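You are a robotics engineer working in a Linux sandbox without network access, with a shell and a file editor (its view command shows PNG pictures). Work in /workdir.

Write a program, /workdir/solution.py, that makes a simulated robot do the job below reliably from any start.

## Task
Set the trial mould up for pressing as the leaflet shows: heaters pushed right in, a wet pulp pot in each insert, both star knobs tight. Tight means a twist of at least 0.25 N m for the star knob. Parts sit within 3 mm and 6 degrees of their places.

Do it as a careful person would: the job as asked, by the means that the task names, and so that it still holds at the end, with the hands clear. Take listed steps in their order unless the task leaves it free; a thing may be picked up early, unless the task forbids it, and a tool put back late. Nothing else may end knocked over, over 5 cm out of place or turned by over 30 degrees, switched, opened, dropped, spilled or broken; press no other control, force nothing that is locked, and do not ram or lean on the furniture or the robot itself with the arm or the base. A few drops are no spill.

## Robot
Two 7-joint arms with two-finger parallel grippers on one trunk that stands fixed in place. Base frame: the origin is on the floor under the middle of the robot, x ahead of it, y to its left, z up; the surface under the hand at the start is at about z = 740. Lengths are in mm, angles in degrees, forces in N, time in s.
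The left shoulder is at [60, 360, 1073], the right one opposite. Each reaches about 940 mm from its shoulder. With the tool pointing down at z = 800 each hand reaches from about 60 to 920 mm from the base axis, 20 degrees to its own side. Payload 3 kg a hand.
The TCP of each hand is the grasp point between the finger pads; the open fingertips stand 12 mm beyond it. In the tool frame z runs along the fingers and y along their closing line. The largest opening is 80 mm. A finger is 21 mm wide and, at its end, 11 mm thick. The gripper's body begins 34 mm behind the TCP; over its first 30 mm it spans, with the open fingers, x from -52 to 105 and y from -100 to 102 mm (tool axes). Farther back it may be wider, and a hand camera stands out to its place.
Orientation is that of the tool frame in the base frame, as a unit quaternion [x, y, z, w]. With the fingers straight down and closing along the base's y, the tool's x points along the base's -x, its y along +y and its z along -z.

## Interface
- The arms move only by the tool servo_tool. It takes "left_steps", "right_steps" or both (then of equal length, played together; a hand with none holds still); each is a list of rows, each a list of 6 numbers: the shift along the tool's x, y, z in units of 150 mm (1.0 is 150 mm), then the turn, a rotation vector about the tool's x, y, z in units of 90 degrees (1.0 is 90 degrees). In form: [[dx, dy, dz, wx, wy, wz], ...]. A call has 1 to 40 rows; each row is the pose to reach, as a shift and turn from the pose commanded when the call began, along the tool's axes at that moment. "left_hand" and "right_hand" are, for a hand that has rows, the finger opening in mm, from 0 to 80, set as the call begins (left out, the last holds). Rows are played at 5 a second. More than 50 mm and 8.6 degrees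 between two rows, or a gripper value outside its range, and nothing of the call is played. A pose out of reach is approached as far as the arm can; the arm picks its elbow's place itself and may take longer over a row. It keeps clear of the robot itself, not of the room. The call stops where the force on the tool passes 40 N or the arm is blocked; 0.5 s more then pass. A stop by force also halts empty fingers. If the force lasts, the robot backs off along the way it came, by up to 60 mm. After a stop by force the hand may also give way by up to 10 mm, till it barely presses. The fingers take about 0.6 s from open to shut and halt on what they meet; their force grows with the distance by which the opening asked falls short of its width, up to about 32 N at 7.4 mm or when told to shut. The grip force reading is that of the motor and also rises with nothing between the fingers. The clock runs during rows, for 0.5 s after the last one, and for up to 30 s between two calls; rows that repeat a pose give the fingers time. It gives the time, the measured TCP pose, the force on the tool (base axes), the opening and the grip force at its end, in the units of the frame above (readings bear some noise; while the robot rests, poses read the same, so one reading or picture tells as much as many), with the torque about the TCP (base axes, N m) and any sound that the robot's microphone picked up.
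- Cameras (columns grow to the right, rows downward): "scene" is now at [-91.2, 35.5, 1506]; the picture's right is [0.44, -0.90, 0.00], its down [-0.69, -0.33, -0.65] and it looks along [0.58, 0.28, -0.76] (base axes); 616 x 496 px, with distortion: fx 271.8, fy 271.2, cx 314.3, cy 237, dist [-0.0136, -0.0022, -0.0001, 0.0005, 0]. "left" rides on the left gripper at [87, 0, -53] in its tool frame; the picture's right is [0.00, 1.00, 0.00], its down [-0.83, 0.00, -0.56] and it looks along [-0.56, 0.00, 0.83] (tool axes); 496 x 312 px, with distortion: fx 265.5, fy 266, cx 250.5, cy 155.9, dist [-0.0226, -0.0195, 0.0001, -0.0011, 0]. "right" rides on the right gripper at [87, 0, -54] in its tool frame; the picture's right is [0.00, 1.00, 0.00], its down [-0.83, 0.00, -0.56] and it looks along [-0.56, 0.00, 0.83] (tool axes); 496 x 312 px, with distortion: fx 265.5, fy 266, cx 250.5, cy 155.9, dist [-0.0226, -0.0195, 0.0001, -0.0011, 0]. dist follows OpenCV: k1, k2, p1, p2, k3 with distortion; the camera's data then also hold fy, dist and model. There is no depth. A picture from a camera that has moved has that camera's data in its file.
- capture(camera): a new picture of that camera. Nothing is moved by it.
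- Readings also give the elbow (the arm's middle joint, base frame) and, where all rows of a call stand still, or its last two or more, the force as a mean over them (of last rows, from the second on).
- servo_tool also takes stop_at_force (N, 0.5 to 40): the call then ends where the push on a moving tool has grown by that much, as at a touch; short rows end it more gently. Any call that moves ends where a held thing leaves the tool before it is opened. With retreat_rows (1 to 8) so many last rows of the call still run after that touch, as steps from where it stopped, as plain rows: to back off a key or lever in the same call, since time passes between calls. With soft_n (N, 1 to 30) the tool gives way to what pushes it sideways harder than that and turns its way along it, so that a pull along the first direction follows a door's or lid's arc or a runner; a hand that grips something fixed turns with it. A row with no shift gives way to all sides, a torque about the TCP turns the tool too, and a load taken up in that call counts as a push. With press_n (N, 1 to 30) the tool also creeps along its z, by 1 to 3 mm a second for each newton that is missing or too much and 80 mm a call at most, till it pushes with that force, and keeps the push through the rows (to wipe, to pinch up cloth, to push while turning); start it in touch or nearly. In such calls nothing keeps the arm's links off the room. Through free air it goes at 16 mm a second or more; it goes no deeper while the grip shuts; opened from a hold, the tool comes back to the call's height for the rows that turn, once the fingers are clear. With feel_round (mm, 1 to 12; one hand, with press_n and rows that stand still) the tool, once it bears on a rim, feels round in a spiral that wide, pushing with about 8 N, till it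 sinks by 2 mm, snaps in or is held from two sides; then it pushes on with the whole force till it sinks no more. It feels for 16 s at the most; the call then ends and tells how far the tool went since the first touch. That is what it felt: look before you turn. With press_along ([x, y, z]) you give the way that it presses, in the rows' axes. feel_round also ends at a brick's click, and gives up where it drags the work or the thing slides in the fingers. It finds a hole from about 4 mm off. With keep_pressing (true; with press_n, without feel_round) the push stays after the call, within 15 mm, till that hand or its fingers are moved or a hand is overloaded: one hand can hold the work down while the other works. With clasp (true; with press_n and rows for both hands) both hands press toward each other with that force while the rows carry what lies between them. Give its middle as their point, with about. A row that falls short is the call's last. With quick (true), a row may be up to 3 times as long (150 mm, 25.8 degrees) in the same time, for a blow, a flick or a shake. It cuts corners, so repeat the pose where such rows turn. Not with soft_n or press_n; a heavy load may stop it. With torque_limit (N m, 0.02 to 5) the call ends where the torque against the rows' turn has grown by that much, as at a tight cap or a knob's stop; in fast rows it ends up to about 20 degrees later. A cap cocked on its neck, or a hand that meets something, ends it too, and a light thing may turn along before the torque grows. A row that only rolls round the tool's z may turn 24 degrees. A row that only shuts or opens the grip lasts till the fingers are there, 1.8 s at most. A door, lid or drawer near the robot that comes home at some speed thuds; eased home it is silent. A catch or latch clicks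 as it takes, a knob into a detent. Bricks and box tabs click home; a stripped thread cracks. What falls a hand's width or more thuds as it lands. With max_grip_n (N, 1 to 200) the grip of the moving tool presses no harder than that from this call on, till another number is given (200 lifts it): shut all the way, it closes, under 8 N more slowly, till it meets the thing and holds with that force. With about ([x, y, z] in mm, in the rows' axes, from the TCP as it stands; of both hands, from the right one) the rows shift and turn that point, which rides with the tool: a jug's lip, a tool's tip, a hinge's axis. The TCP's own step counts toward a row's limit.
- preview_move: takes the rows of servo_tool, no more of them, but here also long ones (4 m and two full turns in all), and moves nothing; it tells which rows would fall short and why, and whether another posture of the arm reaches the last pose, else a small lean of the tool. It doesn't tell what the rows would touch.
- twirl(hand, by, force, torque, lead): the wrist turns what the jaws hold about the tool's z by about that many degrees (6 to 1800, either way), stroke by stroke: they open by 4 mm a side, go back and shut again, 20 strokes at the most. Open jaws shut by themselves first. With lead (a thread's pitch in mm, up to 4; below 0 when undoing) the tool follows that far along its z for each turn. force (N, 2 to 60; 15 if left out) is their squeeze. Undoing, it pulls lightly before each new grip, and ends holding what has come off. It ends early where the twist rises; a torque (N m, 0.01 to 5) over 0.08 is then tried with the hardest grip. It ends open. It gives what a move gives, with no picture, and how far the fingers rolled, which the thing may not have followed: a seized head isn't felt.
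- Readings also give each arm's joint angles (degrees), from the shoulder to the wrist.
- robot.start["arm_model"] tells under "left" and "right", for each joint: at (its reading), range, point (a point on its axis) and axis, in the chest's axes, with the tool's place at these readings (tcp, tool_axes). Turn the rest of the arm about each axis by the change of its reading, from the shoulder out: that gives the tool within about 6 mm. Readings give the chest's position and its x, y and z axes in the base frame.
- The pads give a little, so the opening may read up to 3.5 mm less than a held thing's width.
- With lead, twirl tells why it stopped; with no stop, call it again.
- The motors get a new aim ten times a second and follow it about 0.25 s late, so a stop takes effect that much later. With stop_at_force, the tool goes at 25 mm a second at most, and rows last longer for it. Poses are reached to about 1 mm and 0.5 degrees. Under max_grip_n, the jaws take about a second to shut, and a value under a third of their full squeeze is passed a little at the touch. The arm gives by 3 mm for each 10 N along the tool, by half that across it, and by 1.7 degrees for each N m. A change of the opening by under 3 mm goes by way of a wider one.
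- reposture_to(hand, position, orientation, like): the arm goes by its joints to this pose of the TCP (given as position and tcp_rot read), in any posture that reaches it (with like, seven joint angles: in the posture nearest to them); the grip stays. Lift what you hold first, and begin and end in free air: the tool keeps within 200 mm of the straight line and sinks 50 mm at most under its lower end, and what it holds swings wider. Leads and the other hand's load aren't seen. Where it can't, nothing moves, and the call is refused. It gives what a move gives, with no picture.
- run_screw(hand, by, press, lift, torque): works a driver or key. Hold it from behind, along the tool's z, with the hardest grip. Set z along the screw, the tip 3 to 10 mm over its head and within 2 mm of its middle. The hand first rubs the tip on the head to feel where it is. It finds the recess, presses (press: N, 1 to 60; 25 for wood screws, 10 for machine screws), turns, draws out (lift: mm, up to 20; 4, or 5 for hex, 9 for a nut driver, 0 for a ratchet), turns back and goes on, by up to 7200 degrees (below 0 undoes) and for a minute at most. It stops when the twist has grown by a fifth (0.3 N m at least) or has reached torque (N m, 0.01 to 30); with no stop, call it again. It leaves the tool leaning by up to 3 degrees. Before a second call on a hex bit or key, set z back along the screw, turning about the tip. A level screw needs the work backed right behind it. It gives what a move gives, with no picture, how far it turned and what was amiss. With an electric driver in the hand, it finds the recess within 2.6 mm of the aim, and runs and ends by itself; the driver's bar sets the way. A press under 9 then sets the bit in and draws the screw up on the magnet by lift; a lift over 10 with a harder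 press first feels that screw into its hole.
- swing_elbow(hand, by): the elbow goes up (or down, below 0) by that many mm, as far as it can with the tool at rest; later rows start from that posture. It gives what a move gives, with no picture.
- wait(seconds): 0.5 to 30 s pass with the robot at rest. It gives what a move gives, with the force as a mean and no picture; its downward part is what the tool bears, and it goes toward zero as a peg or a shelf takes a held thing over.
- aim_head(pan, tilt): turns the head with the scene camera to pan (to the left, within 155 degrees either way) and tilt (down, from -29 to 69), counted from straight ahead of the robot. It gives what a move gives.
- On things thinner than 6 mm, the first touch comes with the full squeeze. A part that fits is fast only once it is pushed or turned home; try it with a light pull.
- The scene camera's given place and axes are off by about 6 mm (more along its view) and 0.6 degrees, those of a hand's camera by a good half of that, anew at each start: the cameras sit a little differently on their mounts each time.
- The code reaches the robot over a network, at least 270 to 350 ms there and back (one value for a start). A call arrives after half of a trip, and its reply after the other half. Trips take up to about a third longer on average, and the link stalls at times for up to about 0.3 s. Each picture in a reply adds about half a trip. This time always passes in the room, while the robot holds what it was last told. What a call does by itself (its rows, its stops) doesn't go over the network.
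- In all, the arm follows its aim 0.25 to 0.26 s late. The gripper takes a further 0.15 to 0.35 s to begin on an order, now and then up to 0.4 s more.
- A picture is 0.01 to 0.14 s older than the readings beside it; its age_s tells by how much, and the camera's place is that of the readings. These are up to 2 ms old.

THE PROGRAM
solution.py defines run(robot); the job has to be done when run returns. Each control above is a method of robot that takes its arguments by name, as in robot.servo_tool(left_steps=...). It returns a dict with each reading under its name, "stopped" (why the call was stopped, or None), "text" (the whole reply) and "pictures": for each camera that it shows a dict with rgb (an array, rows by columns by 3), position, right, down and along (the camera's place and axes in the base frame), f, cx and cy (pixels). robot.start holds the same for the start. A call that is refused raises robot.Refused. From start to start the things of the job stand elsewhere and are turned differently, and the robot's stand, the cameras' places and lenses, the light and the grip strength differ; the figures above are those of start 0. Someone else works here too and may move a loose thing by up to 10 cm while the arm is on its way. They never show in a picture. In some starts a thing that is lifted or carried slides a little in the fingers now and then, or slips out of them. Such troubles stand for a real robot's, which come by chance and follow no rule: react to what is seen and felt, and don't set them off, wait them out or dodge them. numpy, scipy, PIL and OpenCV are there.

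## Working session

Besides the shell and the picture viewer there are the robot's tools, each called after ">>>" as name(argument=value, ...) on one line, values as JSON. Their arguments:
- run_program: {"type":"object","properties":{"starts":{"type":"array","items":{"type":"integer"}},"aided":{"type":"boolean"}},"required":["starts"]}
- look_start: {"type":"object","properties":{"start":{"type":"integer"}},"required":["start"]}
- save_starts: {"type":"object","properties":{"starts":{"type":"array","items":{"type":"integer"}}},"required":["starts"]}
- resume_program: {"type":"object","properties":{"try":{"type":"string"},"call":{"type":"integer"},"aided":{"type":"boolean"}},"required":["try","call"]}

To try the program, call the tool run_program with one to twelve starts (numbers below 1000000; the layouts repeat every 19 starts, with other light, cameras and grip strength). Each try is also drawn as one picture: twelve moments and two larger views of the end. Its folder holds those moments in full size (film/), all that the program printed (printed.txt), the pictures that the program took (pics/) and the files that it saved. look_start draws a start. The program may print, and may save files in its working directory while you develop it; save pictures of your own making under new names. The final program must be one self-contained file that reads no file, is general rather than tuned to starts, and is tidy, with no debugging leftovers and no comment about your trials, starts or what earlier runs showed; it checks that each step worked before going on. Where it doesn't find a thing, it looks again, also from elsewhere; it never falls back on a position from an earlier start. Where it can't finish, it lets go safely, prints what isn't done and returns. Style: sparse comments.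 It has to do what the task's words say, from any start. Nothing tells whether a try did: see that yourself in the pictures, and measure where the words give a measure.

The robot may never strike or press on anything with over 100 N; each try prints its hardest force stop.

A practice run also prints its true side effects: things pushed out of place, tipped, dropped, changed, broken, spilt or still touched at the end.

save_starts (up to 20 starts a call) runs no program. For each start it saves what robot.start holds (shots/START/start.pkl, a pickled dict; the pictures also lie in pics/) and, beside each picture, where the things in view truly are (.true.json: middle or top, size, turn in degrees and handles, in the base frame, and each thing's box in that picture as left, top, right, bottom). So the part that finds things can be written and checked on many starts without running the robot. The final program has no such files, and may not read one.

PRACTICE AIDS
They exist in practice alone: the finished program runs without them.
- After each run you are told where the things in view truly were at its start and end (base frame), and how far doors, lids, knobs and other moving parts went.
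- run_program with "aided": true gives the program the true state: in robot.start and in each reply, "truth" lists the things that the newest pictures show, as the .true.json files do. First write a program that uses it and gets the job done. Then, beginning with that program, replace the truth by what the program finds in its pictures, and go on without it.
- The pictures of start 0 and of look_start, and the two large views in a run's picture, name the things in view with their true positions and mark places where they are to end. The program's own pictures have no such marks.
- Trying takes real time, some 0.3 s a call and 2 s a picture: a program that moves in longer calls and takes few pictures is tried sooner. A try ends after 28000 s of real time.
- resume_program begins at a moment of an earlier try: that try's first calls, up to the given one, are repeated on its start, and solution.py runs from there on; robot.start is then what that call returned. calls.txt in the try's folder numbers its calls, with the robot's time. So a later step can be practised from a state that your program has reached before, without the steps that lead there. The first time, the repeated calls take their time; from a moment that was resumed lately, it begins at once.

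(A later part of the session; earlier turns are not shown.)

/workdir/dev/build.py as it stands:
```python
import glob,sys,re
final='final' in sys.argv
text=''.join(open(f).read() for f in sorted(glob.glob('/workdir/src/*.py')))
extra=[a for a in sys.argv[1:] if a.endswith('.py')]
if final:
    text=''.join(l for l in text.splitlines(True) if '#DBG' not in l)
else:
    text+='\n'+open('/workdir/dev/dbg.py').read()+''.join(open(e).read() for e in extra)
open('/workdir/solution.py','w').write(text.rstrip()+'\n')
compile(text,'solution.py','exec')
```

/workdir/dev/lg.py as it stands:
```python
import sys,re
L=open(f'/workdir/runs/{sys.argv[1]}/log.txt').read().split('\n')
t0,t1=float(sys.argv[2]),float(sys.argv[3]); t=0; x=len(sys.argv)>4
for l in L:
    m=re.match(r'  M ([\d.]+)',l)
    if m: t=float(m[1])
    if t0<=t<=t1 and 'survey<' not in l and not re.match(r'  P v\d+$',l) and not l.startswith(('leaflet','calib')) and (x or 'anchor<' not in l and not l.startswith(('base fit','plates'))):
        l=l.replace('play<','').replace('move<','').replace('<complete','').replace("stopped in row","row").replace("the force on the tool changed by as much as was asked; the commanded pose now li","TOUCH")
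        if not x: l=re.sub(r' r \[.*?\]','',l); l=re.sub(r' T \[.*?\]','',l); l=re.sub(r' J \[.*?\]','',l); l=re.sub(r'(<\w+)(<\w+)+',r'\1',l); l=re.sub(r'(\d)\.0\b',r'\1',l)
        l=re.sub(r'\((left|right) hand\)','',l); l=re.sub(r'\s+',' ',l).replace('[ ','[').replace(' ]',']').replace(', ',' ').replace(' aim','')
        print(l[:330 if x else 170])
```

```bash
cd /workdir; python3 dev/lg.py 049_start82 1125 1900 | head -90
```

```text
 M 1160.4 r travel<park [400. -500. 980.] -0 0 0 d [-0.7 -1.3 -0.3] F [-0.3 1 -0.1] w 19.5 0 
 M 1166.2 l travel<pick [746.2 274.7 818.] 30 0 0 d [-0.8 -0.4 0.8] F [-0.5 -0.2 -0.3] w 45.8 0 
 P v013 sleeve [771 308 753] y150 t90
lying sleeve [(60 0.94) (240 0.89) (39 0.35) (224 0.53)]
sight sleeve [760.06 292.12 752.19] [13.85 17.41 12.19] 0.94 [59.82 90.01 0.]
grasp left sleeve [769.11 307.68 756.81 -180. -25. 0.] 90 231
 M 1178.5 l travel<pick [718. 300.4 844.] -134 -19 0 d [0.2 0.7 1.2] F [-1.3 0.6 0.2] w 57.5 0 
 M 1181.6 l travel<pick [748.8 307.7 800.3] -180 -25 0 d [1.7 -0.6 -0.7] F [0.5 0.4 0.9] w 57.5 0.1 
 P v014 sleeve [771 308 753] y150 t90
lying sleeve [(60 0.95) (240 0.95) (223 0.51) (43 0.51)]
sight sleeve [763.09 291.38 752.19] [3.03 -0.74 0.] 0.95 [60.56 90.01 0.]
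grasp left sleeve [771.94 307.06 756.81 -180. -25. 0.] 90 212
 M 1187.8 l pick<fetch [755.7 307.1 791.6] -180 -25 0 d [1.4 0.2 -0.7] F [-0.3 0.4 0.1] w 57.5 0.1 
 M 1190.5 l touch<pick [771.9 307.1 756.8] -180 -25 0 d [0.7 1.7 1.4] F [0 1.2 1.3] w 57.5 0.1 
 M 1192.6 l grip<pick [771.9 307.1 756.8] -180 -25 0 d [1.1 -0.4 0.6] F [-0.5 0.3 0.3] w 41.5 31.2 
 P v015 sleeve [771 307 752] y150 t90
set down sleeve [680. 160. 757.24 -0. -25. 0.] [689.59 175.42 752.2] 240.55648849452263 90
 M 1207.4 l travel<set_down [658. 175.4 859.5] -19 -25 0 d [0.1 -0.3 0.1] F [-0.4 -0.9 0.1] w 41.5 31.4 
 M 1210.1 l travel<set_down [680. 160. 775.2] -0 -25 0 d [-1.1 -0.5 0.6] F [1.7 -0.2 -0.6] w 41.5 30.9 
 M 1213 l touch<set_down [680. 160. 751.2] -0 -25 0 d [-0.9 0. 5.7] F [0.4 -0.3 -0.8] w 41.5 31 ['row 10 : the force on the tool changed by as much as was asked; the comm
 M 1214.9 l set_fingers<release [680. 160. 756.9] -0 -25 0 d [-0.9 -0.1 0.] F [0.8 0.4 0.6] w 57.7 0.1 
 M 1216.6 l glide<set_down [695.2 160. 801.5] -0 -25 0 d [0.6 1.2 0.3] F [0.9 0 0.5] w 57.7 0 
grasp right sleeve [674.85 149.3 756.73 60.56 24. 0.] -66 80
 M 1225 l travel<park [392. 650. 980.] -0 0 0 d [-0.7 0.8 0.] F [-0.3 0.9 0.1] w 57.7 0 
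 M 1234 r travel<pick [665.2 132.3 800.6] 61 24 0 d [0.2 -2.2 0.3] F [-0.8 -0.2 0.4] w 44.4 0 
 P v016 sleeve [680 160 752] y-30 t90
lying sleeve [(60 0.95) (240 0.92) (231 0.65) (43 0.43)]
sight sleeve [688.02 171.69 752.18] [-1.57 -3.74 -0.02] 0.92 [239.73 90. 0.]
grasp right sleeve [672.9 145.78 756.73 59.73 24. 0.] -65.99670991034675 75
 M 1239.5 r pick<fetch [665. 132.3 791.8] 60 24 0 d [1. 0.1 0.8] F [0.2 -0.7 0.8] w 44.4 0 
 M 1242.2 r touch<pick [672.9 145.8 756.7] 60 24 0 d [-0.7 0.7 -0.] F [-0.2 0.1 0] w 44.4 0 
 M 1244.3 r grip<pick [672.9 145.8 756.7] 60 24 0 d [-0.5 0.5 0.1] F [-0.7 0.6 0.3] w 23.2 31.1 
 P v017 sleeve [680 160 752] y-30 t90
set down sleeve [600. -96. 772.32 -30.27 -56. 0.] [600.56 -96.33 740.] -30.271977936559658 -0
 M 1252.7 r travel<set_down [600. -96. 790.3] -30 -56 0 d [0.4 -0.8 0.4] F [0.6 0.2 -0.3] w 23.2 30.8 
 M 1255 r touch<set_down [600. -96. 766.3] -30 -56 0 d [0.9 0.9 9.7] F [-0.7 0.2 0.4] w 23.2 30.9 ['row 7 : the force on the tool changed by as much as was asked; the com
 M 1257.2 r set_fingers<release [600. -96. 776.] -30 -56 0 d [1. 0.9 0.] F [0.8 -0.7 -0.5] w 45.3 0 
 M 1258.9 r glide<set_down [625.8 -111. 808.1] -30 -56 0 d [-0.6 -0.3 0.4] F [-0.2 -0.4 0.2] w 45.3 0 
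grasp left sleeve [600.56 -96.33 770. -90.27 -0. 0.] 0 5
 M 1266 r travel<park [400. -500. 980.] -0 0 0 d [2.3 1.7 -0.9] F [-0.7 0.3 -0.4] w 45.3 0.1 
 M 1274.8 l travel<pick [600.6 -96.3 818.] -90 0 0 d [-1. 0.6 0.3] F [0 -0.1 0.2] w 44.6 0 
 P v018 sleeve [602 -96 758] y-136 t180
sight sleeve [601.7 -95.31 740.] [1.13 1.02 0.] 0.98 [0. 0. 0.]
grasp left sleeve [601.7 -95.31 770. -90. -0. 0.] 0 2
 M 1278 l pick<fetch [601.7 -95.3 808.4] -90 0 0 d [-0.9 0.4 0.7] F [0 0.5 -0.3] w 44.6 0 
 M 1280.8 l touch<pick [601.7 -95.3 770.] -90 0 0 d [0. 0.4 1.1] F [0.3 -0.1 0.1] w 44.6 0 
 M 1282.8 l grip<pick [601.7 -95.3 770.] -90 0 0 d [0. 0.4 1.3] F [0.3 0.5 -0.4] w 23.9 31.3 
 P v019 sleeve [601 -96 758] y-136 t180
 M 1289.1 l travel<present [602.8 240.1 900.] -90 0 0 d [-1.3 -0.2 -0.6] F [0.8 -0.1 -0.5] w 23.9 30.8 
 P v020 sleeve [603 238 888] y-136 t180
 M 1293.2 l glide<present [605.4 241.7 886.9] -90 0 0 d [0.4 0.1 -1.7] F [-0.5 0.2 0] w 23.9 30.7 
 M 1298.3 l touch<fit_upright [605.4 241.7 815.9] -90 0 0 d [-0.2 0.9 6.5] F [-0.1 0.1 0] w 23.9 31 ['row 21 : the force on the tool changed by as much as was asked; the 
 M 1300.2 l set_fingers<release [605.4 241.7 822.4] -90 0 0 d [0.2 -0.8 -0.1] F [0.2 -0.4 0.2] w 44.7 0 
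 M 1301.9 l glide<rise [605.4 241.7 890.] -90 0 0 d [-1.3 -1.1 -0.8] F [0.1 -0.2 -0.2] w 44.7 0 
 M 1305.2 l travel<view_base [605.3 276.4 915.] -90 0 0 d [-1.1 -0.4 1.2] F [0.6 0 0.4] w 79.7 0 
 P v021 insert [606 289 805] y-98 t14 heater [577 286 764] y-90 t90 lp pot [607 292 815] y26 t14 sleeve [605 240 810] y-135 t180
misplaced sleeve [array([0.06 0.66 0.])]
```

```bash
cd /workdir; cp -r src old/src_050; python3 dev/build.py; cat dev/st.py
```

```text
import sys,glob,re
for d in sorted(glob.glob(f'/workdir/runs/{sys.argv[1]}_*')):
    L=open(d+'/log.txt').read().split('\n')
    step=[l for l in L if l.startswith('STEP')][-1]
    print(d.split('/')[-1],step,[l[8:60] for l in L if l.startswith('SETBACK')])
```

>>> run_program(starts=[83,84,85,86,87,88], aided=true)

```text
start 83: the program crashed; ended at 633 s after 280 calls; force stops 0; side effects: none; picture: runs/050_start83/film.png
truly, at the start (base frame, mm): cartridge heater middle [416.0, -25.0, 764.0], turned -94.0 degrees; cavity insert middle [367.0, 367.0, 760.0], turned -52.0 degrees; wet pulp pot middle [482.0, 402.0, 756.0], turned -38.0 degrees; cartridge heater middle [412.0, -83.0, 764.0], turned -94.0 degrees; cavity insert middle [317.0, 496.0, 760.0], turned 169.0 degrees; wet pulp pot middle [485.0, 517.0, 756.0], turned -130.0 degrees; cartridge heater middle [408.0, -141.0, 764.0], turned -94.0 degrees; cavity insert middle [328.0, 665.0, 760.0], turned 110.0 degrees; wet pulp pot middle [455.0, 651.0, 756.0], turned 34.0 degrees; heat sensor middle [518.0, -148.0, 759.0], turned -56.0 degrees; punch plate middle [648.0, 469.0, 760.0], turned -90.0 degrees; stop sleeve middle [354.0, 213.0, 758.0], turned 177.0 degrees; stop sleeve middle [318.0, 49.0, 758.0], turned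 36.0 degrees; star knob middle [464.0, -240.0, 749.0], turned 122.0 degrees; star knob middle [574.0, -266.0, 749.0], turned -178.0 degrees; mould base middle [505.0, 200.0, 794.0], turned -90.0 degrees
truly, at the end (base frame, mm): cartridge heater middle [477.0, 200.0, 764.0], turned -90.0 degrees; cavity insert middle [505.0, 136.0, 800.0], turned -58.0 degrees; wet pulp pot middle [482.0, 402.0, 756.0], turned -38.0 degrees; cartridge heater middle [477.0, 136.0, 764.0], turned -90.0 degrees; cavity insert middle [317.0, 496.0, 760.0], turned 169.0 degrees; wet pulp pot middle [485.0, 517.0, 756.0], turned -130.0 degrees; cartridge heater middle [477.0, 264.0, 764.0], turned -90.0 degrees; cavity insert middle [505.0, 200.0, 800.0], turned 101.0 degrees; heat sensor middle [467.0, 168.0, 800.0], turned -55.0 degrees; punch plate middle [648.0, 469.0, 760.0], turned -90.0 degrees; stop sleeve middle [615.0, 96.0, 758.0], turned 178.0 degrees; stop sleeve middle [318.0, 49.0, 758.0], turned 36.0 degrees; star knob middle [464.0, -240.0, 749.0], turned 122.0 degrees; star knob middle [574.0, -266.0, 749.0], turned -178.0 degrees; white plate rest middle [570.0, 500.0, 758.0], turned -90.0 degrees; mould base middle [505.0, 200.0, 794.0], turned -90.0 degrees
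296 SB the insert slipped from the fingers
474 SB grasp failed
484 SB grasp failed
493 SB grasp failed
502 SB grasp failed
511 SB grasp failed
520 SB grasp failed
521 SB the insert can't be taken up
610 SB grasp failed
621 SB grasp failed
633 SB grasp failed
Traceback (most recent call last):
  File "solution.py", line 1828, in run
    trouble = job.persist(job.advance, kind)
  File "solution.py", line 1817, in persist
    return step(*arguments, again)
  File "solution.py", line 1788, in advance
    arm = self.fit_heater(seat) if kind is HEATER else self.fit_knob() if kind is KNOB else self.fit_upright(kind)
                                                                                            ~~~~~~~~~~~~~~~~^^^^^^
  File "solution.py", line 1715, in fit_upright
    arm, home = self.present(kind)
                ~~~~~~~~~~~~^^^^^^
  File "solution.py", line 1619, in present
    arm = self.fetch(parts)
  File "solution.py", line 1572, in fetch
    arm = self.pick(parts)
  File "solution.py", line 1520, in pick
    DBG.setback("grasp failed")  #DBG
    ~~~~~~~~~~~^^^^^^^^^^^^^^^^
  File "solution.py", line 1860, in setback
    if s.budget<0: raise RuntimeError('dev budget')
                   ^^^^^^^^^^^^^^^^^^^^^^^^^^^^^^^^
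RuntimeError: dev budget

start 84: the program crashed; ended at 883 s after 379 calls; force stops 0; side effects: none; picture: runs/050_start84/film.png
truly, at the start (base frame, mm): cartridge heater middle [395.0, -107.0, 764.0], turned -89.0 degrees; cavity insert middle [354.0, 228.0, 760.0], turned 20.0 degrees; wet pulp pot middle [486.0, 284.0, 756.0], turned 177.0 degrees; cartridge heater middle [396.0, -165.0, 764.0], turned -89.0 degrees; cavity insert middle [323.0, 374.0, 760.0], turned 86.0 degrees; wet pulp pot middle [396.0, 370.0, 756.0], turned -96.0 degrees; cartridge heater middle [397.0, -223.0, 764.0], turned -89.0 degrees; cavity insert middle [392.0, 568.0, 760.0], turned -122.0 degrees; wet pulp pot middle [393.0, 453.0, 756.0], turned -107.0 degrees; heat sensor middle [482.0, -229.0, 759.0], turned -40.0 degrees; punch plate middle [614.0, 397.0, 763.0], turned -70.0 degrees; stop sleeve middle [543.0, -73.0, 758.0], turned -59.0 degrees; stop sleeve middle [360.0, 118.0, 758.0], turned -41.0 degrees; star knob middle [533.0, -320.0, 749.0], turned -107.0 degrees; star knob middle [620.0, -208.0, 749.0], turned 94.0 degrees; mould leaflet middle [790.0, 6.0, 873.0], turned -86.0 degrees
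truly, at the end (base frame, mm): cartridge heater middle [395.0, -107.0, 764.0], turned -89.0 degrees; cavity insert middle [488.0, 384.0, 760.0], turned 64.0 degrees; wet pulp pot middle [486.0, 284.0, 756.0], turned 177.0 degrees; cartridge heater middle [573.0, -210.0, 748.0], turned -5.0 degrees; cavity insert middle [323.0, 374.0, 760.0], turned 86.0 degrees; wet pulp pot middle [396.0, 370.0, 756.0], turned -96.0 degrees; cartridge heater middle [409.0, -65.0, 748.0], turned -104.0 degrees; heat sensor middle [482.0, -229.0, 759.0], turned -40.0 degrees; stop sleeve middle [543.0, -73.0, 758.0], turned -59.0 degrees; star knob middle [533.0, -320.0, 749.0], turned -107.0 degrees; star knob middle [620.0, -208.0, 749.0], turned 94.0 degrees; white heater cradle middle [399.0, -165.0, 752.0], turned -89.0 degrees; white sensor block middle [395.0, -310.0, 749.0], turned -90.0 degrees; mould base middle [505.0, 100.0, 794.0], turned -90.0 degrees; mould leaflet middle [790.0, 6.0, 873.0], turned -86.0 degrees
78 SB the insert slipped from the fingers
255 SB the heater slipped from the fingers
470 SB the heater doesn't find its bore
608 SB grasp failed
627 SB grasp failed
656 SB grasp failed
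685 SB grasp failed
692 SB the heater can't be taken up
822 SB grasp failed
854 SB grasp failed
883 SB grasp failed
Traceback (most recent call last):
  File "solution.py", line 1828, in run
    trouble = job.persist(job.advance, kind)
  File "solution.py", line 1817, in persist
    return step(*arguments, again)
  File "solution.py", line 1788, in advance
    arm = self.fit_heater(seat) if kind is HEATER else self.fit_knob() if kind is KNOB else self.fit_upright(kind)
          ~~~~~~~~~~~~~~~^^^^^^
  File "solution.py", line 1671, in fit_heater
    arm, home = self.present(HEATER, in_lane)
                ~~~~~~~~~~~~^^^^^^^^^^^^^^^^^
  File "solution.py", line 1619, in present
    arm = self.fetch(parts)
  File "solution.py", line 1572, in fetch
    arm = self.pick(parts)
  File "solution.py", line 1520, in pick
    DBG.setback("grasp failed")  #DBG
    ~~~~~~~~~~~^^^^^^^^^^^^^^^^
  File "solution.py", line 1860, in setback
    if s.budget<0: raise RuntimeError('dev budget')
                   ^^^^^^^^^^^^^^^^^^^^^^^^^^^^^^^^
RuntimeError: dev budget

start 85: the program ran to its end; ended at 1176 s after 316 calls; force stops 0; side effects: none; picture: runs/050_start85/film.png
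truly, at the start (base frame, mm): cartridge heater middle [549.0, -43.0, 764.0], turned -86.0 degrees; cavity insert middle [531.0, 310.0, 760.0], turned 82.0 degrees; wet pulp pot middle [572.0, 430.0, 756.0], turned -100.0 degrees; cartridge heater middle [553.0, -101.0, 764.0], turned -86.0 degrees; cavity insert middle [484.0, 413.0, 760.0], turned 42.0 degrees; wet pulp pot middle [488.0, 564.0, 756.0], turned -85.0 degrees; cartridge heater middle [558.0, -159.0, 764.0], turned -86.0 degrees; cavity insert middle [547.0, 645.0, 760.0], turned -67.0 degrees; wet pulp pot middle [703.0, 647.0, 756.0], turned -169.0 degrees; heat sensor middle [651.0, -159.0, 759.0], turned -158.0 degrees; punch plate middle [759.0, 431.0, 763.0], turned -177.0 degrees; stop sleeve middle [470.0, 88.0, 758.0], turned 81.0 degrees; stop sleeve middle [790.0, 217.0, 758.0], turned -113.0 degrees; star knob middle [709.0, -282.0, 749.0], turned -38.0 degrees; star knob middle [833.0, -242.0, 749.0], turned -69.0 degrees; mould base middle [655.0, 150.0, 794.0], turned -90.0 degrees
truly, at the end (base frame, mm): cartridge heater middle [627.0, 150.0, 764.0], turned -90.0 degrees; cavity insert middle [655.0, 150.0, 800.0], turned 72.0 degrees; wet pulp pot middle [655.0, 150.0, 810.0], turned -139.0 degrees; cartridge heater middle [627.0, 86.0, 764.0], turned -90.0 degrees; cavity insert middle [655.0, 214.0, 800.0], turned 61.0 degrees; wet pulp pot middle [656.0, 85.0, 810.0], turned -85.0 degrees; cartridge heater middle [627.0, 214.0, 764.0], turned -90.0 degrees; cavity insert middle [655.0, 85.0, 800.0], turned -68.0 degrees; wet pulp pot middle [655.0, 214.0, 810.0], turned -169.0 degrees; heat sensor middle [616.0, 118.0, 800.0], turned 77.0 degrees; punch plate middle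 [655.0, 150.0, 818.0], turned 90.0 degrees; stop sleeve middle [655.0, 40.0, 810.0], turned 81.0 degrees; stop sleeve middle [655.0, 260.0, 810.0], turned -43.0 degrees; star knob middle [655.0, 40.0, 846.0], turned -30.0 degrees; star knob middle [655.0, 260.0, 846.0], turned -99.0 degrees; white sensor block middle [545.0, -260.0, 749.0], turned -90.0 degrees
The mould is set up for pressing.

start 86: the program ran to its end; ended at 1628 s after 347 calls; force stops 0; side effects: none; picture: runs/050_start86/film.png
truly, at the start (base frame, mm): cartridge heater middle [552.0, 24.0, 764.0], turned -97.0 degrees; cavity insert middle [468.0, 440.0, 760.0], turned 98.0 degrees; wet pulp pot middle [608.0, 485.0, 756.0], turned -79.0 degrees; cartridge heater middle [545.0, -33.0, 764.0], turned -97.0 degrees; cavity insert middle [424.0, 544.0, 760.0], turned -50.0 degrees; wet pulp pot middle [575.0, 572.0, 756.0], turned 178.0 degrees; cartridge heater middle [538.0, -91.0, 764.0], turned -97.0 degrees; cavity insert middle [451.0, 687.0, 760.0], turned -158.0 degrees; wet pulp pot middle [539.0, 671.0, 756.0], turned 57.0 degrees; heat sensor middle [493.0, 127.0, 759.0], turned -41.0 degrees; punch plate middle [749.0, 576.0, 763.0], turned -5.0 degrees; stop sleeve middle [709.0, -179.0, 758.0], turned -174.0 degrees; stop sleeve middle [695.0, 109.0, 758.0], turned -159.0 degrees; star knob middle [576.0, -166.0, 749.0], turned 124.0 degrees; star knob middle [650.0, -57.0, 749.0], turned -9.0 degrees; mould base middle [605.0, 250.0, 794.0], turned -90.0 degrees
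truly, at the end (base frame, mm): cartridge heater middle [577.0, 186.0, 764.0], turned -90.0 degrees; cavity insert middle [605.0, 186.0, 800.0], turned 99.0 degrees; wet pulp pot middle [604.0, 185.0, 810.0], turned -58.0 degrees; cartridge heater middle [577.0, 250.0, 764.0], turned -90.0 degrees; cavity insert middle [605.0, 250.0, 800.0], turned -52.0 degrees; wet pulp pot middle [605.0, 313.0, 810.0], turned -133.0 degrees; cartridge heater middle [577.0, 314.0, 764.0], turned -90.0 degrees; cavity insert middle [605.0, 314.0, 800.0], turned -177.0 degrees; wet pulp pot middle [605.0, 250.0, 810.0], turned 56.0 degrees; heat sensor middle [566.0, 218.0, 800.0], turned -84.0 degrees; punch plate middle [605.0, 250.0, 818.0], turned -90.0 degrees; stop sleeve middle [605.0, 140.0, 810.0], turned -172.0 degrees; stop sleeve middle [605.0, 360.0, 810.0], turned -60.0 degrees; star knob middle [605.0, 140.0, 846.0], turned 67.0 degrees; star knob middle [605.0, 360.0, 846.0], turned -80.0 degrees; white plate rest middle [690.0, 589.0, 758.0], turned -86.0 degrees
1093 SB the star knob doesn't get tight
The mould is set up for pressing.

start 87: the program ran to its end; ended at 1263 s after 399 calls; force stops 0; side effects: none; picture: runs/050_start87/film.png
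truly, at the start (base frame, mm): cartridge heater middle [585.0, -98.0, 764.0], turned -101.0 degrees; cavity insert middle [450.0, 201.0, 760.0], turned 24.0 degrees; wet pulp pot middle [515.0, 346.0, 756.0], turned -29.0 degrees; cartridge heater middle [573.0, -155.0, 764.0], turned -101.0 degrees; cavity insert middle [462.0, 444.0, 760.0], turned 39.0 degrees; wet pulp pot middle [560.0, 448.0, 756.0], turned 60.0 degrees; cartridge heater middle [562.0, -212.0, 764.0], turned -101.0 degrees; cavity insert middle [433.0, 595.0, 760.0], turned 72.0 degrees; wet pulp pot middle [554.0, 581.0, 756.0], turned -168.0 degrees; heat sensor middle [702.0, -73.0, 759.0], turned -55.0 degrees; punch plate middle [705.0, 376.0, 767.0], turned -102.0 degrees; stop sleeve middle [731.0, -136.0, 758.0], turned -40.0 degrees; stop sleeve middle [787.0, -21.0, 758.0], turned -74.0 degrees; star knob middle [734.0, -371.0, 749.0], turned -84.0 degrees; star knob middle [571.0, -308.0, 749.0], turned 101.0 degrees; mould base middle [605.0, 100.0, 794.0], turned -90.0 degrees
truly, at the end (base frame, mm): cartridge heater middle [577.0, 36.0, 764.0], turned -90.0 degrees; cavity insert middle [605.0, 164.0, 800.0], turned 139.0 degrees; wet pulp pot middle [605.0, 37.0, 810.0], turned -29.0 degrees; cartridge heater middle [577.0, 100.0, 764.0], turned -90.0 degrees; cavity insert middle [605.0, 100.0, 800.0], turned 39.0 degrees; wet pulp pot middle [605.0, 100.0, 810.0], turned 60.0 degrees; cartridge heater middle [577.0, 164.0, 764.0], turned -90.0 degrees; cavity insert middle [605.0, 37.0, 800.0], turned 75.0 degrees; wet pulp pot middle [605.0, 163.0, 810.0], turned -168.0 degrees; heat sensor middle [566.0, 68.0, 800.0], turned -65.0 degrees; punch plate middle [605.0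, 100.0, 818.0], turned -90.0 degrees; stop sleeve middle [605.0, -9.0, 810.0], turned -41.0 degrees; stop sleeve middle [605.0, 210.0, 810.0], turned 170.0 degrees; star knob middle [605.0, -10.0, 846.0], turned -76.0 degrees; star knob middle [605.0, 210.0, 846.0], turned -27.0 degrees; white sensor block middle [495.0, -310.0, 749.0], turned -90.0 degrees
The mould is set up for pressing.

start 88: the program ran to its end; ended at 1023 s after 387 calls; force stops 0; side effects: none; picture: runs/050_start88/film.png
truly, at the start (base frame, mm): cartridge heater middle [457.0, 25.0, 764.0], turned -86.0 degrees; cavity insert middle [402.0, 384.0, 760.0], turned 66.0 degrees; wet pulp pot middle [480.0, 469.0, 756.0], turned 99.0 degrees; cartridge heater middle [461.0, -33.0, 764.0], turned -86.0 degrees; cavity insert middle [377.0, 497.0, 760.0], turned -82.0 degrees; wet pulp pot middle [476.0, 558.0, 756.0], turned 61.0 degrees; cartridge heater middle [466.0, -91.0, 764.0], turned -86.0 degrees; cavity insert middle [366.0, 663.0, 760.0], turned -80.0 degrees; wet pulp pot middle [508.0, 640.0, 756.0], turned -101.0 degrees; heat sensor middle [441.0, 112.0, 759.0], turned -31.0 degrees; punch plate middle [687.0, 422.0, 760.0], turned 79.0 degrees; stop sleeve middle [653.0, 154.0, 758.0], turned 81.0 degrees; stop sleeve middle [575.0, -31.0, 758.0], turned -35.0 degrees; star knob middle [549.0, -162.0, 749.0], turned 9.0 degrees; star knob middle [779.0, -86.0, 749.0], turned 135.0 degrees; white sensor block middle [445.0, -160.0, 749.0], turned -90.0 degrees
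truly, at the end (base frame, mm): cartridge heater middle [527.0, 314.0, 764.0], turned -90.0 degrees; cavity insert middle [556.0, 311.0, 805.0], turned 149.0 degrees; wet pulp pot middle [480.0, 469.0, 756.0], turned 99.0 degrees; cartridge heater middle [527.0, 250.0, 764.0], turned -90.0 degrees; cavity insert middle [555.0, 186.0, 800.0], turned -82.0 degrees; wet pulp pot middle [476.0, 558.0, 756.0], turned 61.0 degrees; cartridge heater middle [527.0, 186.0, 764.0], turned -90.0 degrees; cavity insert middle [555.0, 250.0, 800.0], turned -80.0 degrees; wet pulp pot middle [508.0, 640.0, 756.0], turned -101.0 degrees; heat sensor middle [516.0, 218.0, 800.0], turned -111.0 degrees; punch plate middle [687.0, 422.0, 760.0], turned 79.0 degrees; stop sleeve middle [653.0, 154.0, 758.0], turned 81.0 degrees; stop sleeve middle [575.0, -31.0, 758.0], turned -35.0 degrees; star knob middle [541.0, -195.0, 749.0], turned 24.0 degrees; star knob middle [779.0, -86.0, 749.0], turned 135.0 degrees; white plate rest middle [620.0, 550.0, 758.0], turned -90.0 degrees
79 SB the insert slipped from the fingers
623 SB the insert isn't seen in its seat
703 SB no insert is seen
781 SB no insert is seen
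862 SB no insert is seen
939 SB no insert is seen
1019 SB no insert is seen
Stopped, as no insert is seen. Not fitted: insert, pot, pot, pot, sleeve, sleeve, punch plate, star knob, star knob.
```

```bash
cd /workdir; python3 dev/lg.py 050_start83 270 300 | head -30; echo ...; python3 dev/lg.py 050_start83 455 525 x | cut -c1-300 | head -70
```

```text
 M 278.6 r travel<park [400. -500. 980.] -0 0 0 d [-1.6 0. -2.6] F [-0.2 -0.8 -0.2] w 80.1 0 
 M 284.8 l travel<pick [328. 664.7 818.] -90 0 0 d [-0.1 0.7 -0.1] F [0.4 -0.2 -0.6] w 72.4 0.1 
 P v031 insert [328 665 760] y110 t0
sight insert [328.12 665.82 740.] [0.07 1.16 0.] 0.98 [0. 0. 0.]
grasp left insert [328.12 665.82 770. -90. -0. 0.] 0 1
 M 287.6 l pick<fetch [328.1 665.8 808.4] -90 0 0 d [0.1 1.7 1.5] F [0.5 -0.7 0.2] w 72.4 0 
 M 290.1 l touch<pick [328.1 665.8 770.] -90 0 0 d [-0.3 -0. -0.8] F [-0.7 0.2 -0.1] w 72.4 0.1 
 M 292.2 l grip<pick [328.1 665.8 770.] -90 0 0 d [-0.1 0.1 -0.8] F [0.1 0.5 -0.4] w 51.6 20.2 
 P v032 insert [328 665 760] y111 t0
 M 296.2 l travel<present [504.9 136. 900.] -90 0 0 d [-129.7 390.9 -80.1] F [0.6 0 0.9] w 0 15.6 ['row 13 : the held thing left the tool; the commanded pose is now the m
SETBACK the insert slipped from the fingers
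 M 297.6 l glide<rise [375.2 526.9 869.9] -90 -0 -0 d [0.2 1.7 0.6] F [-1.2 -0.2 -0.9] w 0 16.1 
...
 M 457.1 l fit_upright<advance<persist [505. 201.6 819.9] -90 0 0 d [-0.3 -0.4 -9.] r [1. 0.2 -0.2] F [-0.9 -0.7 -2.4] T [0.01 -0.01 -0.01] w 50.9 18.5 J [27 18 -7 142 4 21 -73] ['the left tool went since the first touch: [-0.1 0.0 -9.1]' 'row 4 : it sank and bears again or is held from two sides; t
 M 458.6 l touch<fit_upright<advance [504.7 201.2 803.4] -90 -1 -0 d [0.3 0. 7.4] r [0. -0. 0.1] F [-1.2 0.6 -3.2] T [0.01 -0.03 0.01] w 50.9 18.3 J [27 18 -7 142 4 21 -73] ['row 3 : TOUCH']
 M 460.3 l set_fingers<release<fit_upright [504.7 201.2 810.8] -90 -1 -0 d [0.3 0. 0.1] r [0. -0. 0.1] F [-0.5 0.5 0.2] T [0.0 0.01 0.0] w 65.8 0.2 J [27 18 -7 142 4 21 -73] 
 M 461.9 l glide<rise [504.7 201.2 890.] -90 -1 -0 d [3.8 0.8 1.] r [0. -0. 0.1] F [-0.3 0.1 0.2] T [0.0 0.0 0.02] w 65.8 0.0 J [28 6 -8 142 0 32 -70] 
 M 462.9 l anchor<travel<view_base<inspect [504.7 201.2 890.] -90 -1 -0 d [0.1 0. -0.4] r [0. -0. 0.1] F [-0.8 -0.5 0.7] T [0.0 0.02 0.04] w 65.8 0.1 J [28 6 -8 143 0 32 -70] 
 M 464.8 l travel<view_base [504.9 234.8 915.] -90 0 0 d [1.9 -2.4 -1.1] r [-0. -0.2 0.1] F [0.2 0.2 -0.6] T [-0.04 -0.04 0.04] w 79.7 0.1 J [25 1 -10 144 0 35 -74] 
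 P v055 heater [477.0 200.0 764.0] y-90 t90 heater [477.0 264.0 764.0] y-90 t90 insert [505.0 200.0 800.0] y101 t0 d base [505.0 200.0 794.0] y-90 t0
base fit [504.21 199.95 0.03 -0.09] 0.94 90
misplaced insert [array([0.19 0.82 0.])]
STEP 6 insert (0.0 64.0 780.0)
grasp left insert [315.47 493.52 770. -90. -0. 0.] 0 3
 M 470.6 l travel<pick [315.5 493.5 818.] -90 0 0 d [-1.6 -3.1 0.2] r [0. -0.2 -0.2] F [0.2 0.5 -1.1] T [0.0 0.02 0.03] w 72.3 0.1 J [30 -7 -69 174 -36 10 -94] 
 P v056 insert [317.0 496.0 760.0] y169 t0
sight insert [317.35 497.14 740.] [1.87 3.62 0.] 0.95 [0. 0. 0.]
grasp left insert [317.35 497.14 770. -90. -0. 0.] 0 4
 M 473.5 l pick<fetch [317.3 497.1 808.4] -90 0 0 d [-1.6 -2.7 5.6] r [0. -0.2 -0.2] F [-0.4 0.3 0.1] T [-0.02 0.02 -0.04] w 72.3 0.0 J [36 -4 -73 174 -28 8 -99] ["left hand out of reach approached as far as the arm can: row 2 (row 2: the arm would meet the robot's body; s"]
 M 474.5 l touch<pick<fetch [317.3 497.1 770.] -90 -0 0 d [-1.5 -2.7 44.] r [-0. 0. 0.] F [-0.1 0.2 -0.2] T [0.0 -0.01 0.01] w 72.3 0.0 J [36 -4 -73 174 -28 8 -99] ["left hand out of reach approached as far as the arm can: row 1 (row 1: the arm would meet the robot's body; s"]
SETBACK grasp failed
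 M 475.5 l glide<pick [317.3 497.1 818.] -90 0 0 d [0.2 0.8 -0.6] r [0.1 0.1 0.2] F [0.9 -1.0 0.4] T [-0.01 0.01 0.01] w 72.3 0.0 J [34 -6 -72 173 -31 10 -97] 
grasp left insert [317.35 497.14 770. -120. -0. 0.] 0 1
 M 477.3 l anchor<travel<pick<fetch [317.3 497.1 818.] -90 0 0 d [0.4 -1.6 0.2] r [0.1 0.1 0.1] F [-0.4 -0.1 -0.6] T [-0.01 -0.01 0.0] w 72.3 0.0 J [33 -6 -71 173 -32 11 -96] 
 M 479.6 l travel<pick [317.3 497.1 818.] -120 0 0 d [-0.9 2.2 0.3] r [0. 0. -0.2] F [0.0 -0.5 0.0] T [-0.01 0.0 0.0] w 72.3 0.0 J [34 -7 -74 173 -36 12 -124] 
 P v057 insert [317.0 496.0 760.0] y169 t0
sight insert [317.93 499.05 740.] [0.58 1.91 0.] 0.89 [0. 0. 0.]
grasp left insert [317.93 499.05 770. -120. -0. 0.] 0 3
 M 482.5 l pick<fetch [317.9 499.1 808.4] -120 0 0 d [-1.1 -0.9 1.5] r [0. 0. -0.2] F [0.1 -0.2 -0.6] T [0.05 0.01 -0.03] w 72.3 0.1 J [51 -2 -84 174 -17 7 -137] 
 M 483.5 l touch<pick<fetch [317.9 499.1 770.] -120 0 0 d [-1.3 -0.6 39.8] r [0. 0. -0.2] F [-0.5 0.3 -0.3] T [0.03 -0.02 0.01] w 72.3 0.1 J [51 -2 -84 174 -17 7 -137] ['left hand out of reach approached as far as the arm can: row 1 (row 1: joint 4 at its end (1 is at the should']
SETBACK grasp failed
 M 484.5 l glide<pick [317.9 499.1 818.] -120 0 0 d [-0.2 -0.1 1.5] r [-0. 0.3 0.] F [0.2 1.0 0.3] T [-0.01 0.01 0.03] w 72.3 0.1 J [35 -6 -74 172 -33 11 -126] 
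grasp left insert [317.93 499.05 770. -60. -0. 0.] 0 1
 M 486.3 l anchor<travel<pick<fetch [317.9 499.1 818.] -120 0 0 d [1. 0.7 -0.4] r [-0.1 0.1 0.1] F [0.1 -1.1 0.2] T [0.01 0.0 -0.01] w 72.3 0.1 J [36 -6 -74 173 -32 11 -127] 
 M 489.3 l travel<pick [317.9 499.1 818.] -60 0 0 d [-0.4 -0.2 0.5] r [-0.2 0.1 0.1] F [0.1 0.1 -0.9] T [0.02 0.02 0.0] w 72.3 0.2 J [25 -4 -61 174 -23 10 -73] 
 P v058 insert [317.0 496.0 760.0] y169 t0
sight insert [317.15 496.63 740.] [-0.77 -2.42 0.] 0.95 [0. 0. 0.]
grasp left insert [317.15 496.63 770. -60. -0. 0.] 0 4
 M 492.1 l pick<fetch [317.2 496.6 808.4] -60 0 0 d [0.3 1.4 2.6] r [-0.2 0.1 -0.] F [0.3 -0.4 -0.7] T [0.01 0.01 0.01] w 72.3 0.0 J [43 -2 -77 174 -18 7 -76] ["left hand out of reach approached as far as the arm can: row 2 (row 2: the arm would meet the robot's body; s"]
 M 493.4 l touch<pick<fetch [317.2 496.6 770.] -60 0 -0 d [1.1 0.8 40.5] r [0.1 -0.1 0.1] F [-0.2 1.0 0.2] T [-0.01 -0.06 0.0] w 72.3 0.1 J [48 -2 -82 174 -17 7 -77] ['left hand out of reach approached as far as the arm can: row 2 (row 2: joint 4 at its end (1 is at the should']
SETBACK grasp failed
 M 494.4 l glide<pick [317.2 496.6 818.] -60 0 0 d [-0.1 1.7 -0.5] r [-0. 0.2 -0.] F [-0.5 -0.3 0.1] T [0.01 -0.01 0.01] w 72.3 0.0 J [35 -6 -73 173 -33 11 -66] 
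grasp left insert [317.15 496.63 770. -30. -0. 0.] 0 2
 M 496.1 l anchor<travel<pick<fetch [317.2 496.6 818.] -60 0 0 d [0.1 1.2 -0.4] r [0.1 0.1 -0.] F [0.6 -0.1 0.1] T [0.02 0.03 0.01] w 72.3 0.1 J [35 -6 -73 173 -33 11 -66] 
 M 498.4 l travel<pick [317.2 496.6 818.] -30 0 0 d [-0.4 1.2 0.4] r [-0.1 0.1 -0.] F [0.6 -0.3 0.8] T [0.0 0.01 0.02] w 72.3 0.1 J [29 -5 -66 173 -29 10 -38] 
 P v059 insert [317.0 496.0 760.0] y169 t0
sight insert [315.64 497.18 740.] [-1.51 0.54 0.] 0.91 [0. 0. 0.]
grasp left insert [315.64 497.18 770. -30. -0. 0.] 0 4
 M 501.2 l pick<fetch [315.6 497.2 808.4] -30 0 0 d [0.9 0.5 4.] r [0. 0.1 -0.] F [0.3 0.4 -0.1] T [0.03 0.0 -0.01] w 72.3 0.0 J [41 -3 -76 174 -23 8 -43] ["left hand out of reach approached as far as the arm can: row 2 (row 2: the arm would meet the robot's body; s"]
 M 502.2 l touch<pick<fetch [315.6 497.2 770.] -30 -0 -0 d [1. -0.6 40.9] r [-0. 0. 0.] F [-0.4 -0.1 -0.2] T [-0.03 -0.01 0.0] w 72.3 0.0 J [43 -3 -78 174 -20 7 -45] ["left hand out of reach approached as far as the arm can: row 1 (row 1: the arm would meet the robot's body; s"]
SETBACK grasp failed
 M 503.2 l glide<pick [315.6 497.2 818.] -30 0 0 d [-1.4 0.8 0.4] r [0.2 0.2 -0.] F [0.4 -0.1 0.5] T [-0.04 -0.07 -0.04] w 72.3 0.0 J [32 -6 -71 173 -34 11 -35] 
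grasp left insert [315.64 497.18 770. -0. -0. 0.] 0 4
 M 505.1 l anchor<travel<pick<fetch [315.6 497.2 818.] -30 0 0 d [-0. 0.1 -0.3] r [0. 0.1 -0.] F [0.0 -0.2 -0.2] T [-0.01 -0.02 0.0] w 72.3 0.1 J [32 -6 -71 173 -34 11 -35] 
 M 507.3 l travel<pick [315.6 497.2 818.] -0 0 0 d [1.5 0.6 0.7] r [-0.1 0.2 0.1] F [-0.3 -0.5 -0.1] T [0.04 -0.01 0.01] w 72.3 0.1 J [26 -6 -64 174 -30 11 -8] 
 P v060 insert [317.0 496.0 760.0] y169 t0
sight insert [316.3 496.61 740.] [0.66 -0.56 0.] 0.97 [0. 0. 0.]
grasp left insert [316.3 496.61 770. -0. -0. 0.] 0 5
 M 510.2 l pick<fetch [316.3 496.6 808.4] -0 0 0 d [-1.5 0.2 4.5] r [-0.1 0.2 0.1] F [0.4 -1.4 1.3] T [0.02 -0.02 -0.02] w 72.3 0.1 J [38 -3 -73 174 -22 8 -13] ["left hand out of reach approached as far as the arm can: row 2 (row 2: the arm would meet the robot's body; s"]
 M 511.2 l touch<pick<fetch [316.3 496.6 770.] 0 -0 -0 d [-1.4 0.5 42.8] r [0. 0. 0.] F [-0.9 0.2 0.2] T [-0.01 0.01 0.03] w 72.3 0.0 J [38 -3 -73 174 -22 8 -13] ["left hand out of reach approached as far as the arm can: row 1 (row 1: the arm would meet the robot's body; s"]
SETBACK grasp failed
 M 512.2 l glide<pick [316.3 496.6 818.] -0 0 0 d [1.3 0.5 -1.4] r [-0. -0.2 0.] F [-0.3 -0.3 -0.2] T [0.05 -0.02 -0.04] w 72.3 0.0 J [35 -5 -73 173 -32 10 -6] 
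grasp left insert [316.3 496.61 770. 30. -0. 0.] 0 5
 M 514.1 l anchor<travel<pick<fetch [316.3 496.6 818.] -0 0 0 d [-0. -0.6 -0.1] r [-0.1 0.1 0.] F [-1.1 -0.2 0.2] T [-0.01 0.02 0.01] w 72.3 0.0 J [33 -6 -72 173 -34 11 -5] 
 M 516.4 l travel<pick [316.3 496.6 818.] 30 0 0 d [-0. 1.4 1.9] r [-0. 0.1 0.1] F [-0.9 -0.1 0.0] T [-0.01 -0.01 -0.02] w 72.3 0.0 J [27 -6 -64 174 -30 10 22] 
 P v061 insert [317.0 496.0 760.0] y169 t0
sight insert [316.78 496.07 740.] [0.48 -0.55 0.] 0.95 [0. 0. 0.]
grasp left insert [316.78 496.07 770. 30. -0. 0.] 0 5
 M 519.1 l pick<fetch [316.8 496.1 808.4] 30 0 0 d [-0.3 0.8 3.2] r [-0. 0.1 -0.1] F [-0.8 0.0 -0.4] T [-0.02 -0.03 -0.01] w 72.3 0.0 J [40 -3 -76 174 -23 8 18] ["left hand out of reach approached as far as the arm can: row 2 (row 2: the arm would meet the robot's body; s"]
 M 520.1 l touch<pick<fetch [316.8 496.1 770.] 30 -0 0 d [-0.6 2. 41.6] r [0. -0.1 -0.] F [0.4 0.6 -0.2] T [-0.01 0.02 -0.01] w 72.3 0.0 J [42 -3 -77 174 -21 8 16] ["left hand out of reach approached as far as the arm can: row 1 (row 1: the arm would meet the robot's body; s"]
SETBACK grasp failed
 M 521.0 l glide<pick [316.8 496.1 818.] 30 0 0 d [0.5 -1.2 -1.] r [0.1 0. -0.1] F [0.5 -0.5 -0.4] T [-0.03 0.01 -0.02] w 72.3 0.1 J [33 -6 -71 173 -33 10 24] 
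SETBACK the insert can't be taken up
```

```bash
cd /workdir; grep -n "SETBACK\|^STEP\|^grasp\|^sight\|^set down\|^BENCH\|^poke\|^jut" runs/050_start84/log.txt | cut -c1-330 | head -90
```

```text
32:BENCH [504.32 101.3    0.  ] -0.1 [('heater', [362.0, -223.0, 764.0], 4, 0, 0), ('heater', [361.0, -165.0, 764.0], 1, 0, 0), ('heater', [360.0, -107.0, 764.0], 2, 0, 0), ('sensor', [481.0, -228.0, 740.0], 0, 0, 0), ('insert', [323.0, 373.0, 740.0], 0, 0, 0), ('insert', [392.0, 568.0, 740.0], 0, 0, 0), ('insert', [353.0, 227.0
33:STEP 0 heater (-63.0, 64.0, 764.0)
34:grasp right insert [352.78 227.18 770.   120.    -0.     0.  ] 0 3
39:sight insert [354.34 226.35 740.  ] [ 1.56 -0.83  0.  ] 0.92 [0. 0. 0.]
40:grasp right insert [354.34 226.35 770.   120.    -0.     0.  ] 0 3
45:set down insert [632.    48.   770.35 -15.     0.     0.  ] [632.26  47.93 740.  ] -15.0 0.0
47:SETBACK the insert slipped from the fingers
80:BENCH [504.78 101.03   0.  ] -0.1 [('heater', [363.0, -222.0, 764.0], 1, 0, 0), ('heater', [362.0, -164.0, 764.0], 3, 0, 0), ('heater', [360.0, -107.0, 764.0], 4, 0, 0), ('sensor', [482.0, -227.0, 740.0], 0, 0, 0), ('insert', [322.0, 376.0, 740.0], 0, 0, 0), ('insert', [358.0, 230.0, 740.0], 0, 0, 0), ('insert', [393.0, 569.0
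81:STEP 0 heater (-63.0, 64.0, 764.0)
99:grasp left insert [357.52 229.85 770.   -60.    -0.     0.  ] 0 2
103:sight insert [357.16 230.17 740.  ] [-0.37  0.32  0.  ] 0.97 [0. 0. 0.]
104:grasp left insert [357.16 230.17 770.   -60.    -0.     0.  ] 0 1
109:set down insert [488.   384.   769.72 -15.     0.     0.  ] [488.33 383.91 740.  ] -15.0 0.0
114:grasp left sleeve [361.26 117.76 770.   -30.    -0.     0.  ] 0 4
118:sight sleeve [359.9  118.03 740.  ] [-1.36  0.26  0.  ] 0.92 [0. 0. 0.]
119:grasp left sleeve [359.9  118.03 770.   -30.    -0.     0.  ] 0 3
124:set down sleeve [632.    96.   769.72  15.     0.     0.  ] [632.11  96.03 740.  ] 14.999999999999968 0.0
129:jutting 0
130:grasp right heater [ 363.18 -222.19  767.5     1.19    0.      0.  ] 0 10
136:sight heater [ 363.2  -223.51  764.01] [ 0.01 -1.32  0.01] 0.61 [ 1.29 -0.02  0.  ]
137:grasp right heater [ 363.2  -223.51  767.51    1.29   -0.      0.  ] 0 7
143:SETBACK the heater slipped from the fingers
176:BENCH [505.4  100.23   0.  ] 0.1 [('heater', [363.0, -165.0, 764.0], 2, 0, 0), ('heater', [361.0, -107.0, 764.0], 2, 0, 0), ('heater', [380.0, -58.0, 764.0], -8, 0, 0), ('sensor', [482.0, -229.0, 740.0], 0, 0, 0), ('insert', [391.0, 568.0, 740.0], 0, 0, 0), ('insert', [489.0, 384.0, 740.0], 0, 0, 0), ('insert', [324.0, 374.0
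177:STEP 0 heater (-63.0, 64.0, 764.0)
195:jutting 0
196:grasp left heater [ 362.52 -164.89  767.5     1.76    0.      0.  ] 0 9
200:sight heater [ 360.17 -166.8   764.  ] [-2.35 -1.91 -0.  ] 0.63 [1.24 0.01 0.  ]
201:grasp left heater [ 360.17 -166.8   767.5     1.24   -0.      0.  ] 0 12
278:SETBACK the heater doesn't find its bore
280:set down heater [ 536.   -160.    751.88  -92.87    0.      0.  ] [ 535.98 -160.47  748.87] -92.87056943446846 0.0
317:BENCH [504.19 101.26   0.  ] 0.1 [('heater', [533.0, -166.0, 764.0], -93, 0, 0), ('heater', [379.0, -53.0, 764.0], -6, 0, 0), ('heater', [359.0, -105.0, 764.0], 0, 0, 0), ('sensor', [482.0, -230.0, 740.0], 0, 0, 0), ('insert', [324.0, 373.0, 740.0], 0, 0, 0), ('insert', [488.0, 385.0, 740.0], 0, 0, 0), ('insert', [392.0, 568
318:STEP 0 heater (-63.0, 64.0, 764.0)
335:jutting 0
336:grasp left heater [ 533.38 -165.8   767.5   -93.21    0.      0.  ] 0 5
342:sight heater [ 537.78 -156.92  764.  ] [ 4.4   8.88 -0.  ] 0.62 [-93.62   0.     0.  ]
343:grasp left heater [ 537.78 -156.92  767.5   -93.62   -0.      0.  ] 0 29
350:sight heater [ 537.72 -155.3   764.  ] [-0.06  1.62 -0.  ] 0.63 [-93.53   0.     0.  ]
351:grasp left heater [ 537.72 -155.3   767.5   -93.53   -0.      0.  ] 0 5
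356:SETBACK grasp failed
358:grasp left heater [ 538.45 -155.34  767.42  -93.53   -0.    -12.  ] 0 21
364:sight heater [ 539.83 -157.13  764.  ] [ 2.11 -1.83  0.  ] 0.58 [-89.4   0.    0. ]
365:grasp left heater [ 540.56 -157.12  767.42  -89.4    -0.    -12.  ] 0 26
370:SETBACK grasp failed
372:grasp left heater [ 539.1  -157.14  767.42  -89.4    -0.     12.  ] 0 21
377:sight heater [ 521.15 -159.33  764.  ] [-18.67  -2.21  -0.  ] 0.61 [-85.52   0.     0.  ]
378:grasp left heater [ 521.15 -159.33  767.5   -85.52   -0.      0.  ] 0 29
384:sight heater [ 520.42 -159.18  764.  ] [-0.74  0.15  0.  ] 0.61 [-85.28   0.     0.  ]
385:grasp left heater [ 520.42 -159.18  767.5   -85.28   -0.      0.  ] 0 4
390:SETBACK grasp failed
392:grasp left heater [ 519.69 -159.24  767.42  -85.28   -0.     12.  ] 0 21
397:sight heater [ 529.45 -161.27  764.  ] [ 9.03 -2.09 -0.  ] 0.65 [-88.55   0.     0.  ]
398:grasp left heater [ 528.72 -161.29  767.42  -88.55   -0.     12.  ] 0 47
404:sight heater [ 528.53 -160.92  764.  ] [-0.92  0.35  0.  ] 0.61 [-87.61   0.     0.  ]
405:grasp left heater [ 527.8  -160.95  767.42  -87.61    0.     12.  ] 0 22
410:SETBACK grasp failed
412:grasp left heater [ 527.8  -160.95  767.42  -87.61    0.     12.  ] 0 61
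417:sight heater [ 541.68 -162.26  764.  ] [13.15 -1.34 -0.  ] 0.62 [-90.14   0.     0.  ]
418:SETBACK the heater can't be taken up
449:BENCH [504.9  100.77   0.  ] -0.1 [('heater', [360.0, -107.0, 764.0], 1, 0, 0), ('heater', [545.0, -168.0, 764.0], -90, 0, 0), ('heater', [378.0, -64.0, 764.0], -11, 0, 0), ('sensor', [481.0, -228.0, 740.0], 0, 0, 0), ('insert', [322.0, 376.0, 740.0], 0, 0, 0), ('insert', [489.0, 384.0, 740.0], 0, 0, 0), ('insert', [390.0, 5
450:STEP 0 heater (-63.0, 64.0, 764.0)
468:jutting 0
469:grasp left heater [ 545.04 -167.77  767.5   -90.24   -0.      0.  ] 0 5
476:sight heater [ 544.93 -163.5   764.  ] [-0.11  4.28 -0.  ] 0.61 [-90.2   0.    0. ]
477:grasp left heater [ 544.2  -163.49  767.42  -90.2    -0.     12.  ] 0 38
483:sight heater [ 543.64 -162.61  764.  ] [-1.29  0.89 -0.  ] 0.64 [-90.56   0.     0.  ]
484:grasp left heater [ 542.91 -162.6   767.42  -90.56   -0.     12.  ] 0 23
489:SETBACK grasp failed
491:grasp left heater [ 543.64 -162.61  767.5   -90.56   -0.      0.  ] 0 43
496:sight heater [ 555.49 -164.24  764.  ] [11.85 -1.63  0.  ] 0.65 [-94.95   0.     0.  ]
497:grasp left heater [ 555.49 -164.24  767.5   -94.95   -0.      0.  ] 0 29
504:sight heater [ 555.37 -163.84  764.  ] [-0.13  0.39 -0.  ] 0.66 [-94.47   0.     0.  ]
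505:grasp left heater [ 555.37 -163.84  767.5   -94.47   -0.      0.  ] 0 4
510:SETBACK grasp failed
512:grasp left heater [ 556.09 -163.9   767.42  -94.47   -0.    -12.  ] 0 25
517:sight heater [ 568.49 -166.95  764.  ] [13.13 -3.11  0.  ] 0.63 [-96.99   0.     0.  ]
518:grasp left heater [ 568.49 -166.95  767.5   -96.99   -0.      0.  ] 0 29
524:sight heater [ 567.35 -166.18  764.  ] [-1.14  0.77 -0.  ] 0.63 [-96.95   0.     0.  ]
525:grasp left heater [ 567.35 -166.18  767.5   -96.95   -0.      0.  ] 0 5
530:SETBACK grasp failed
```

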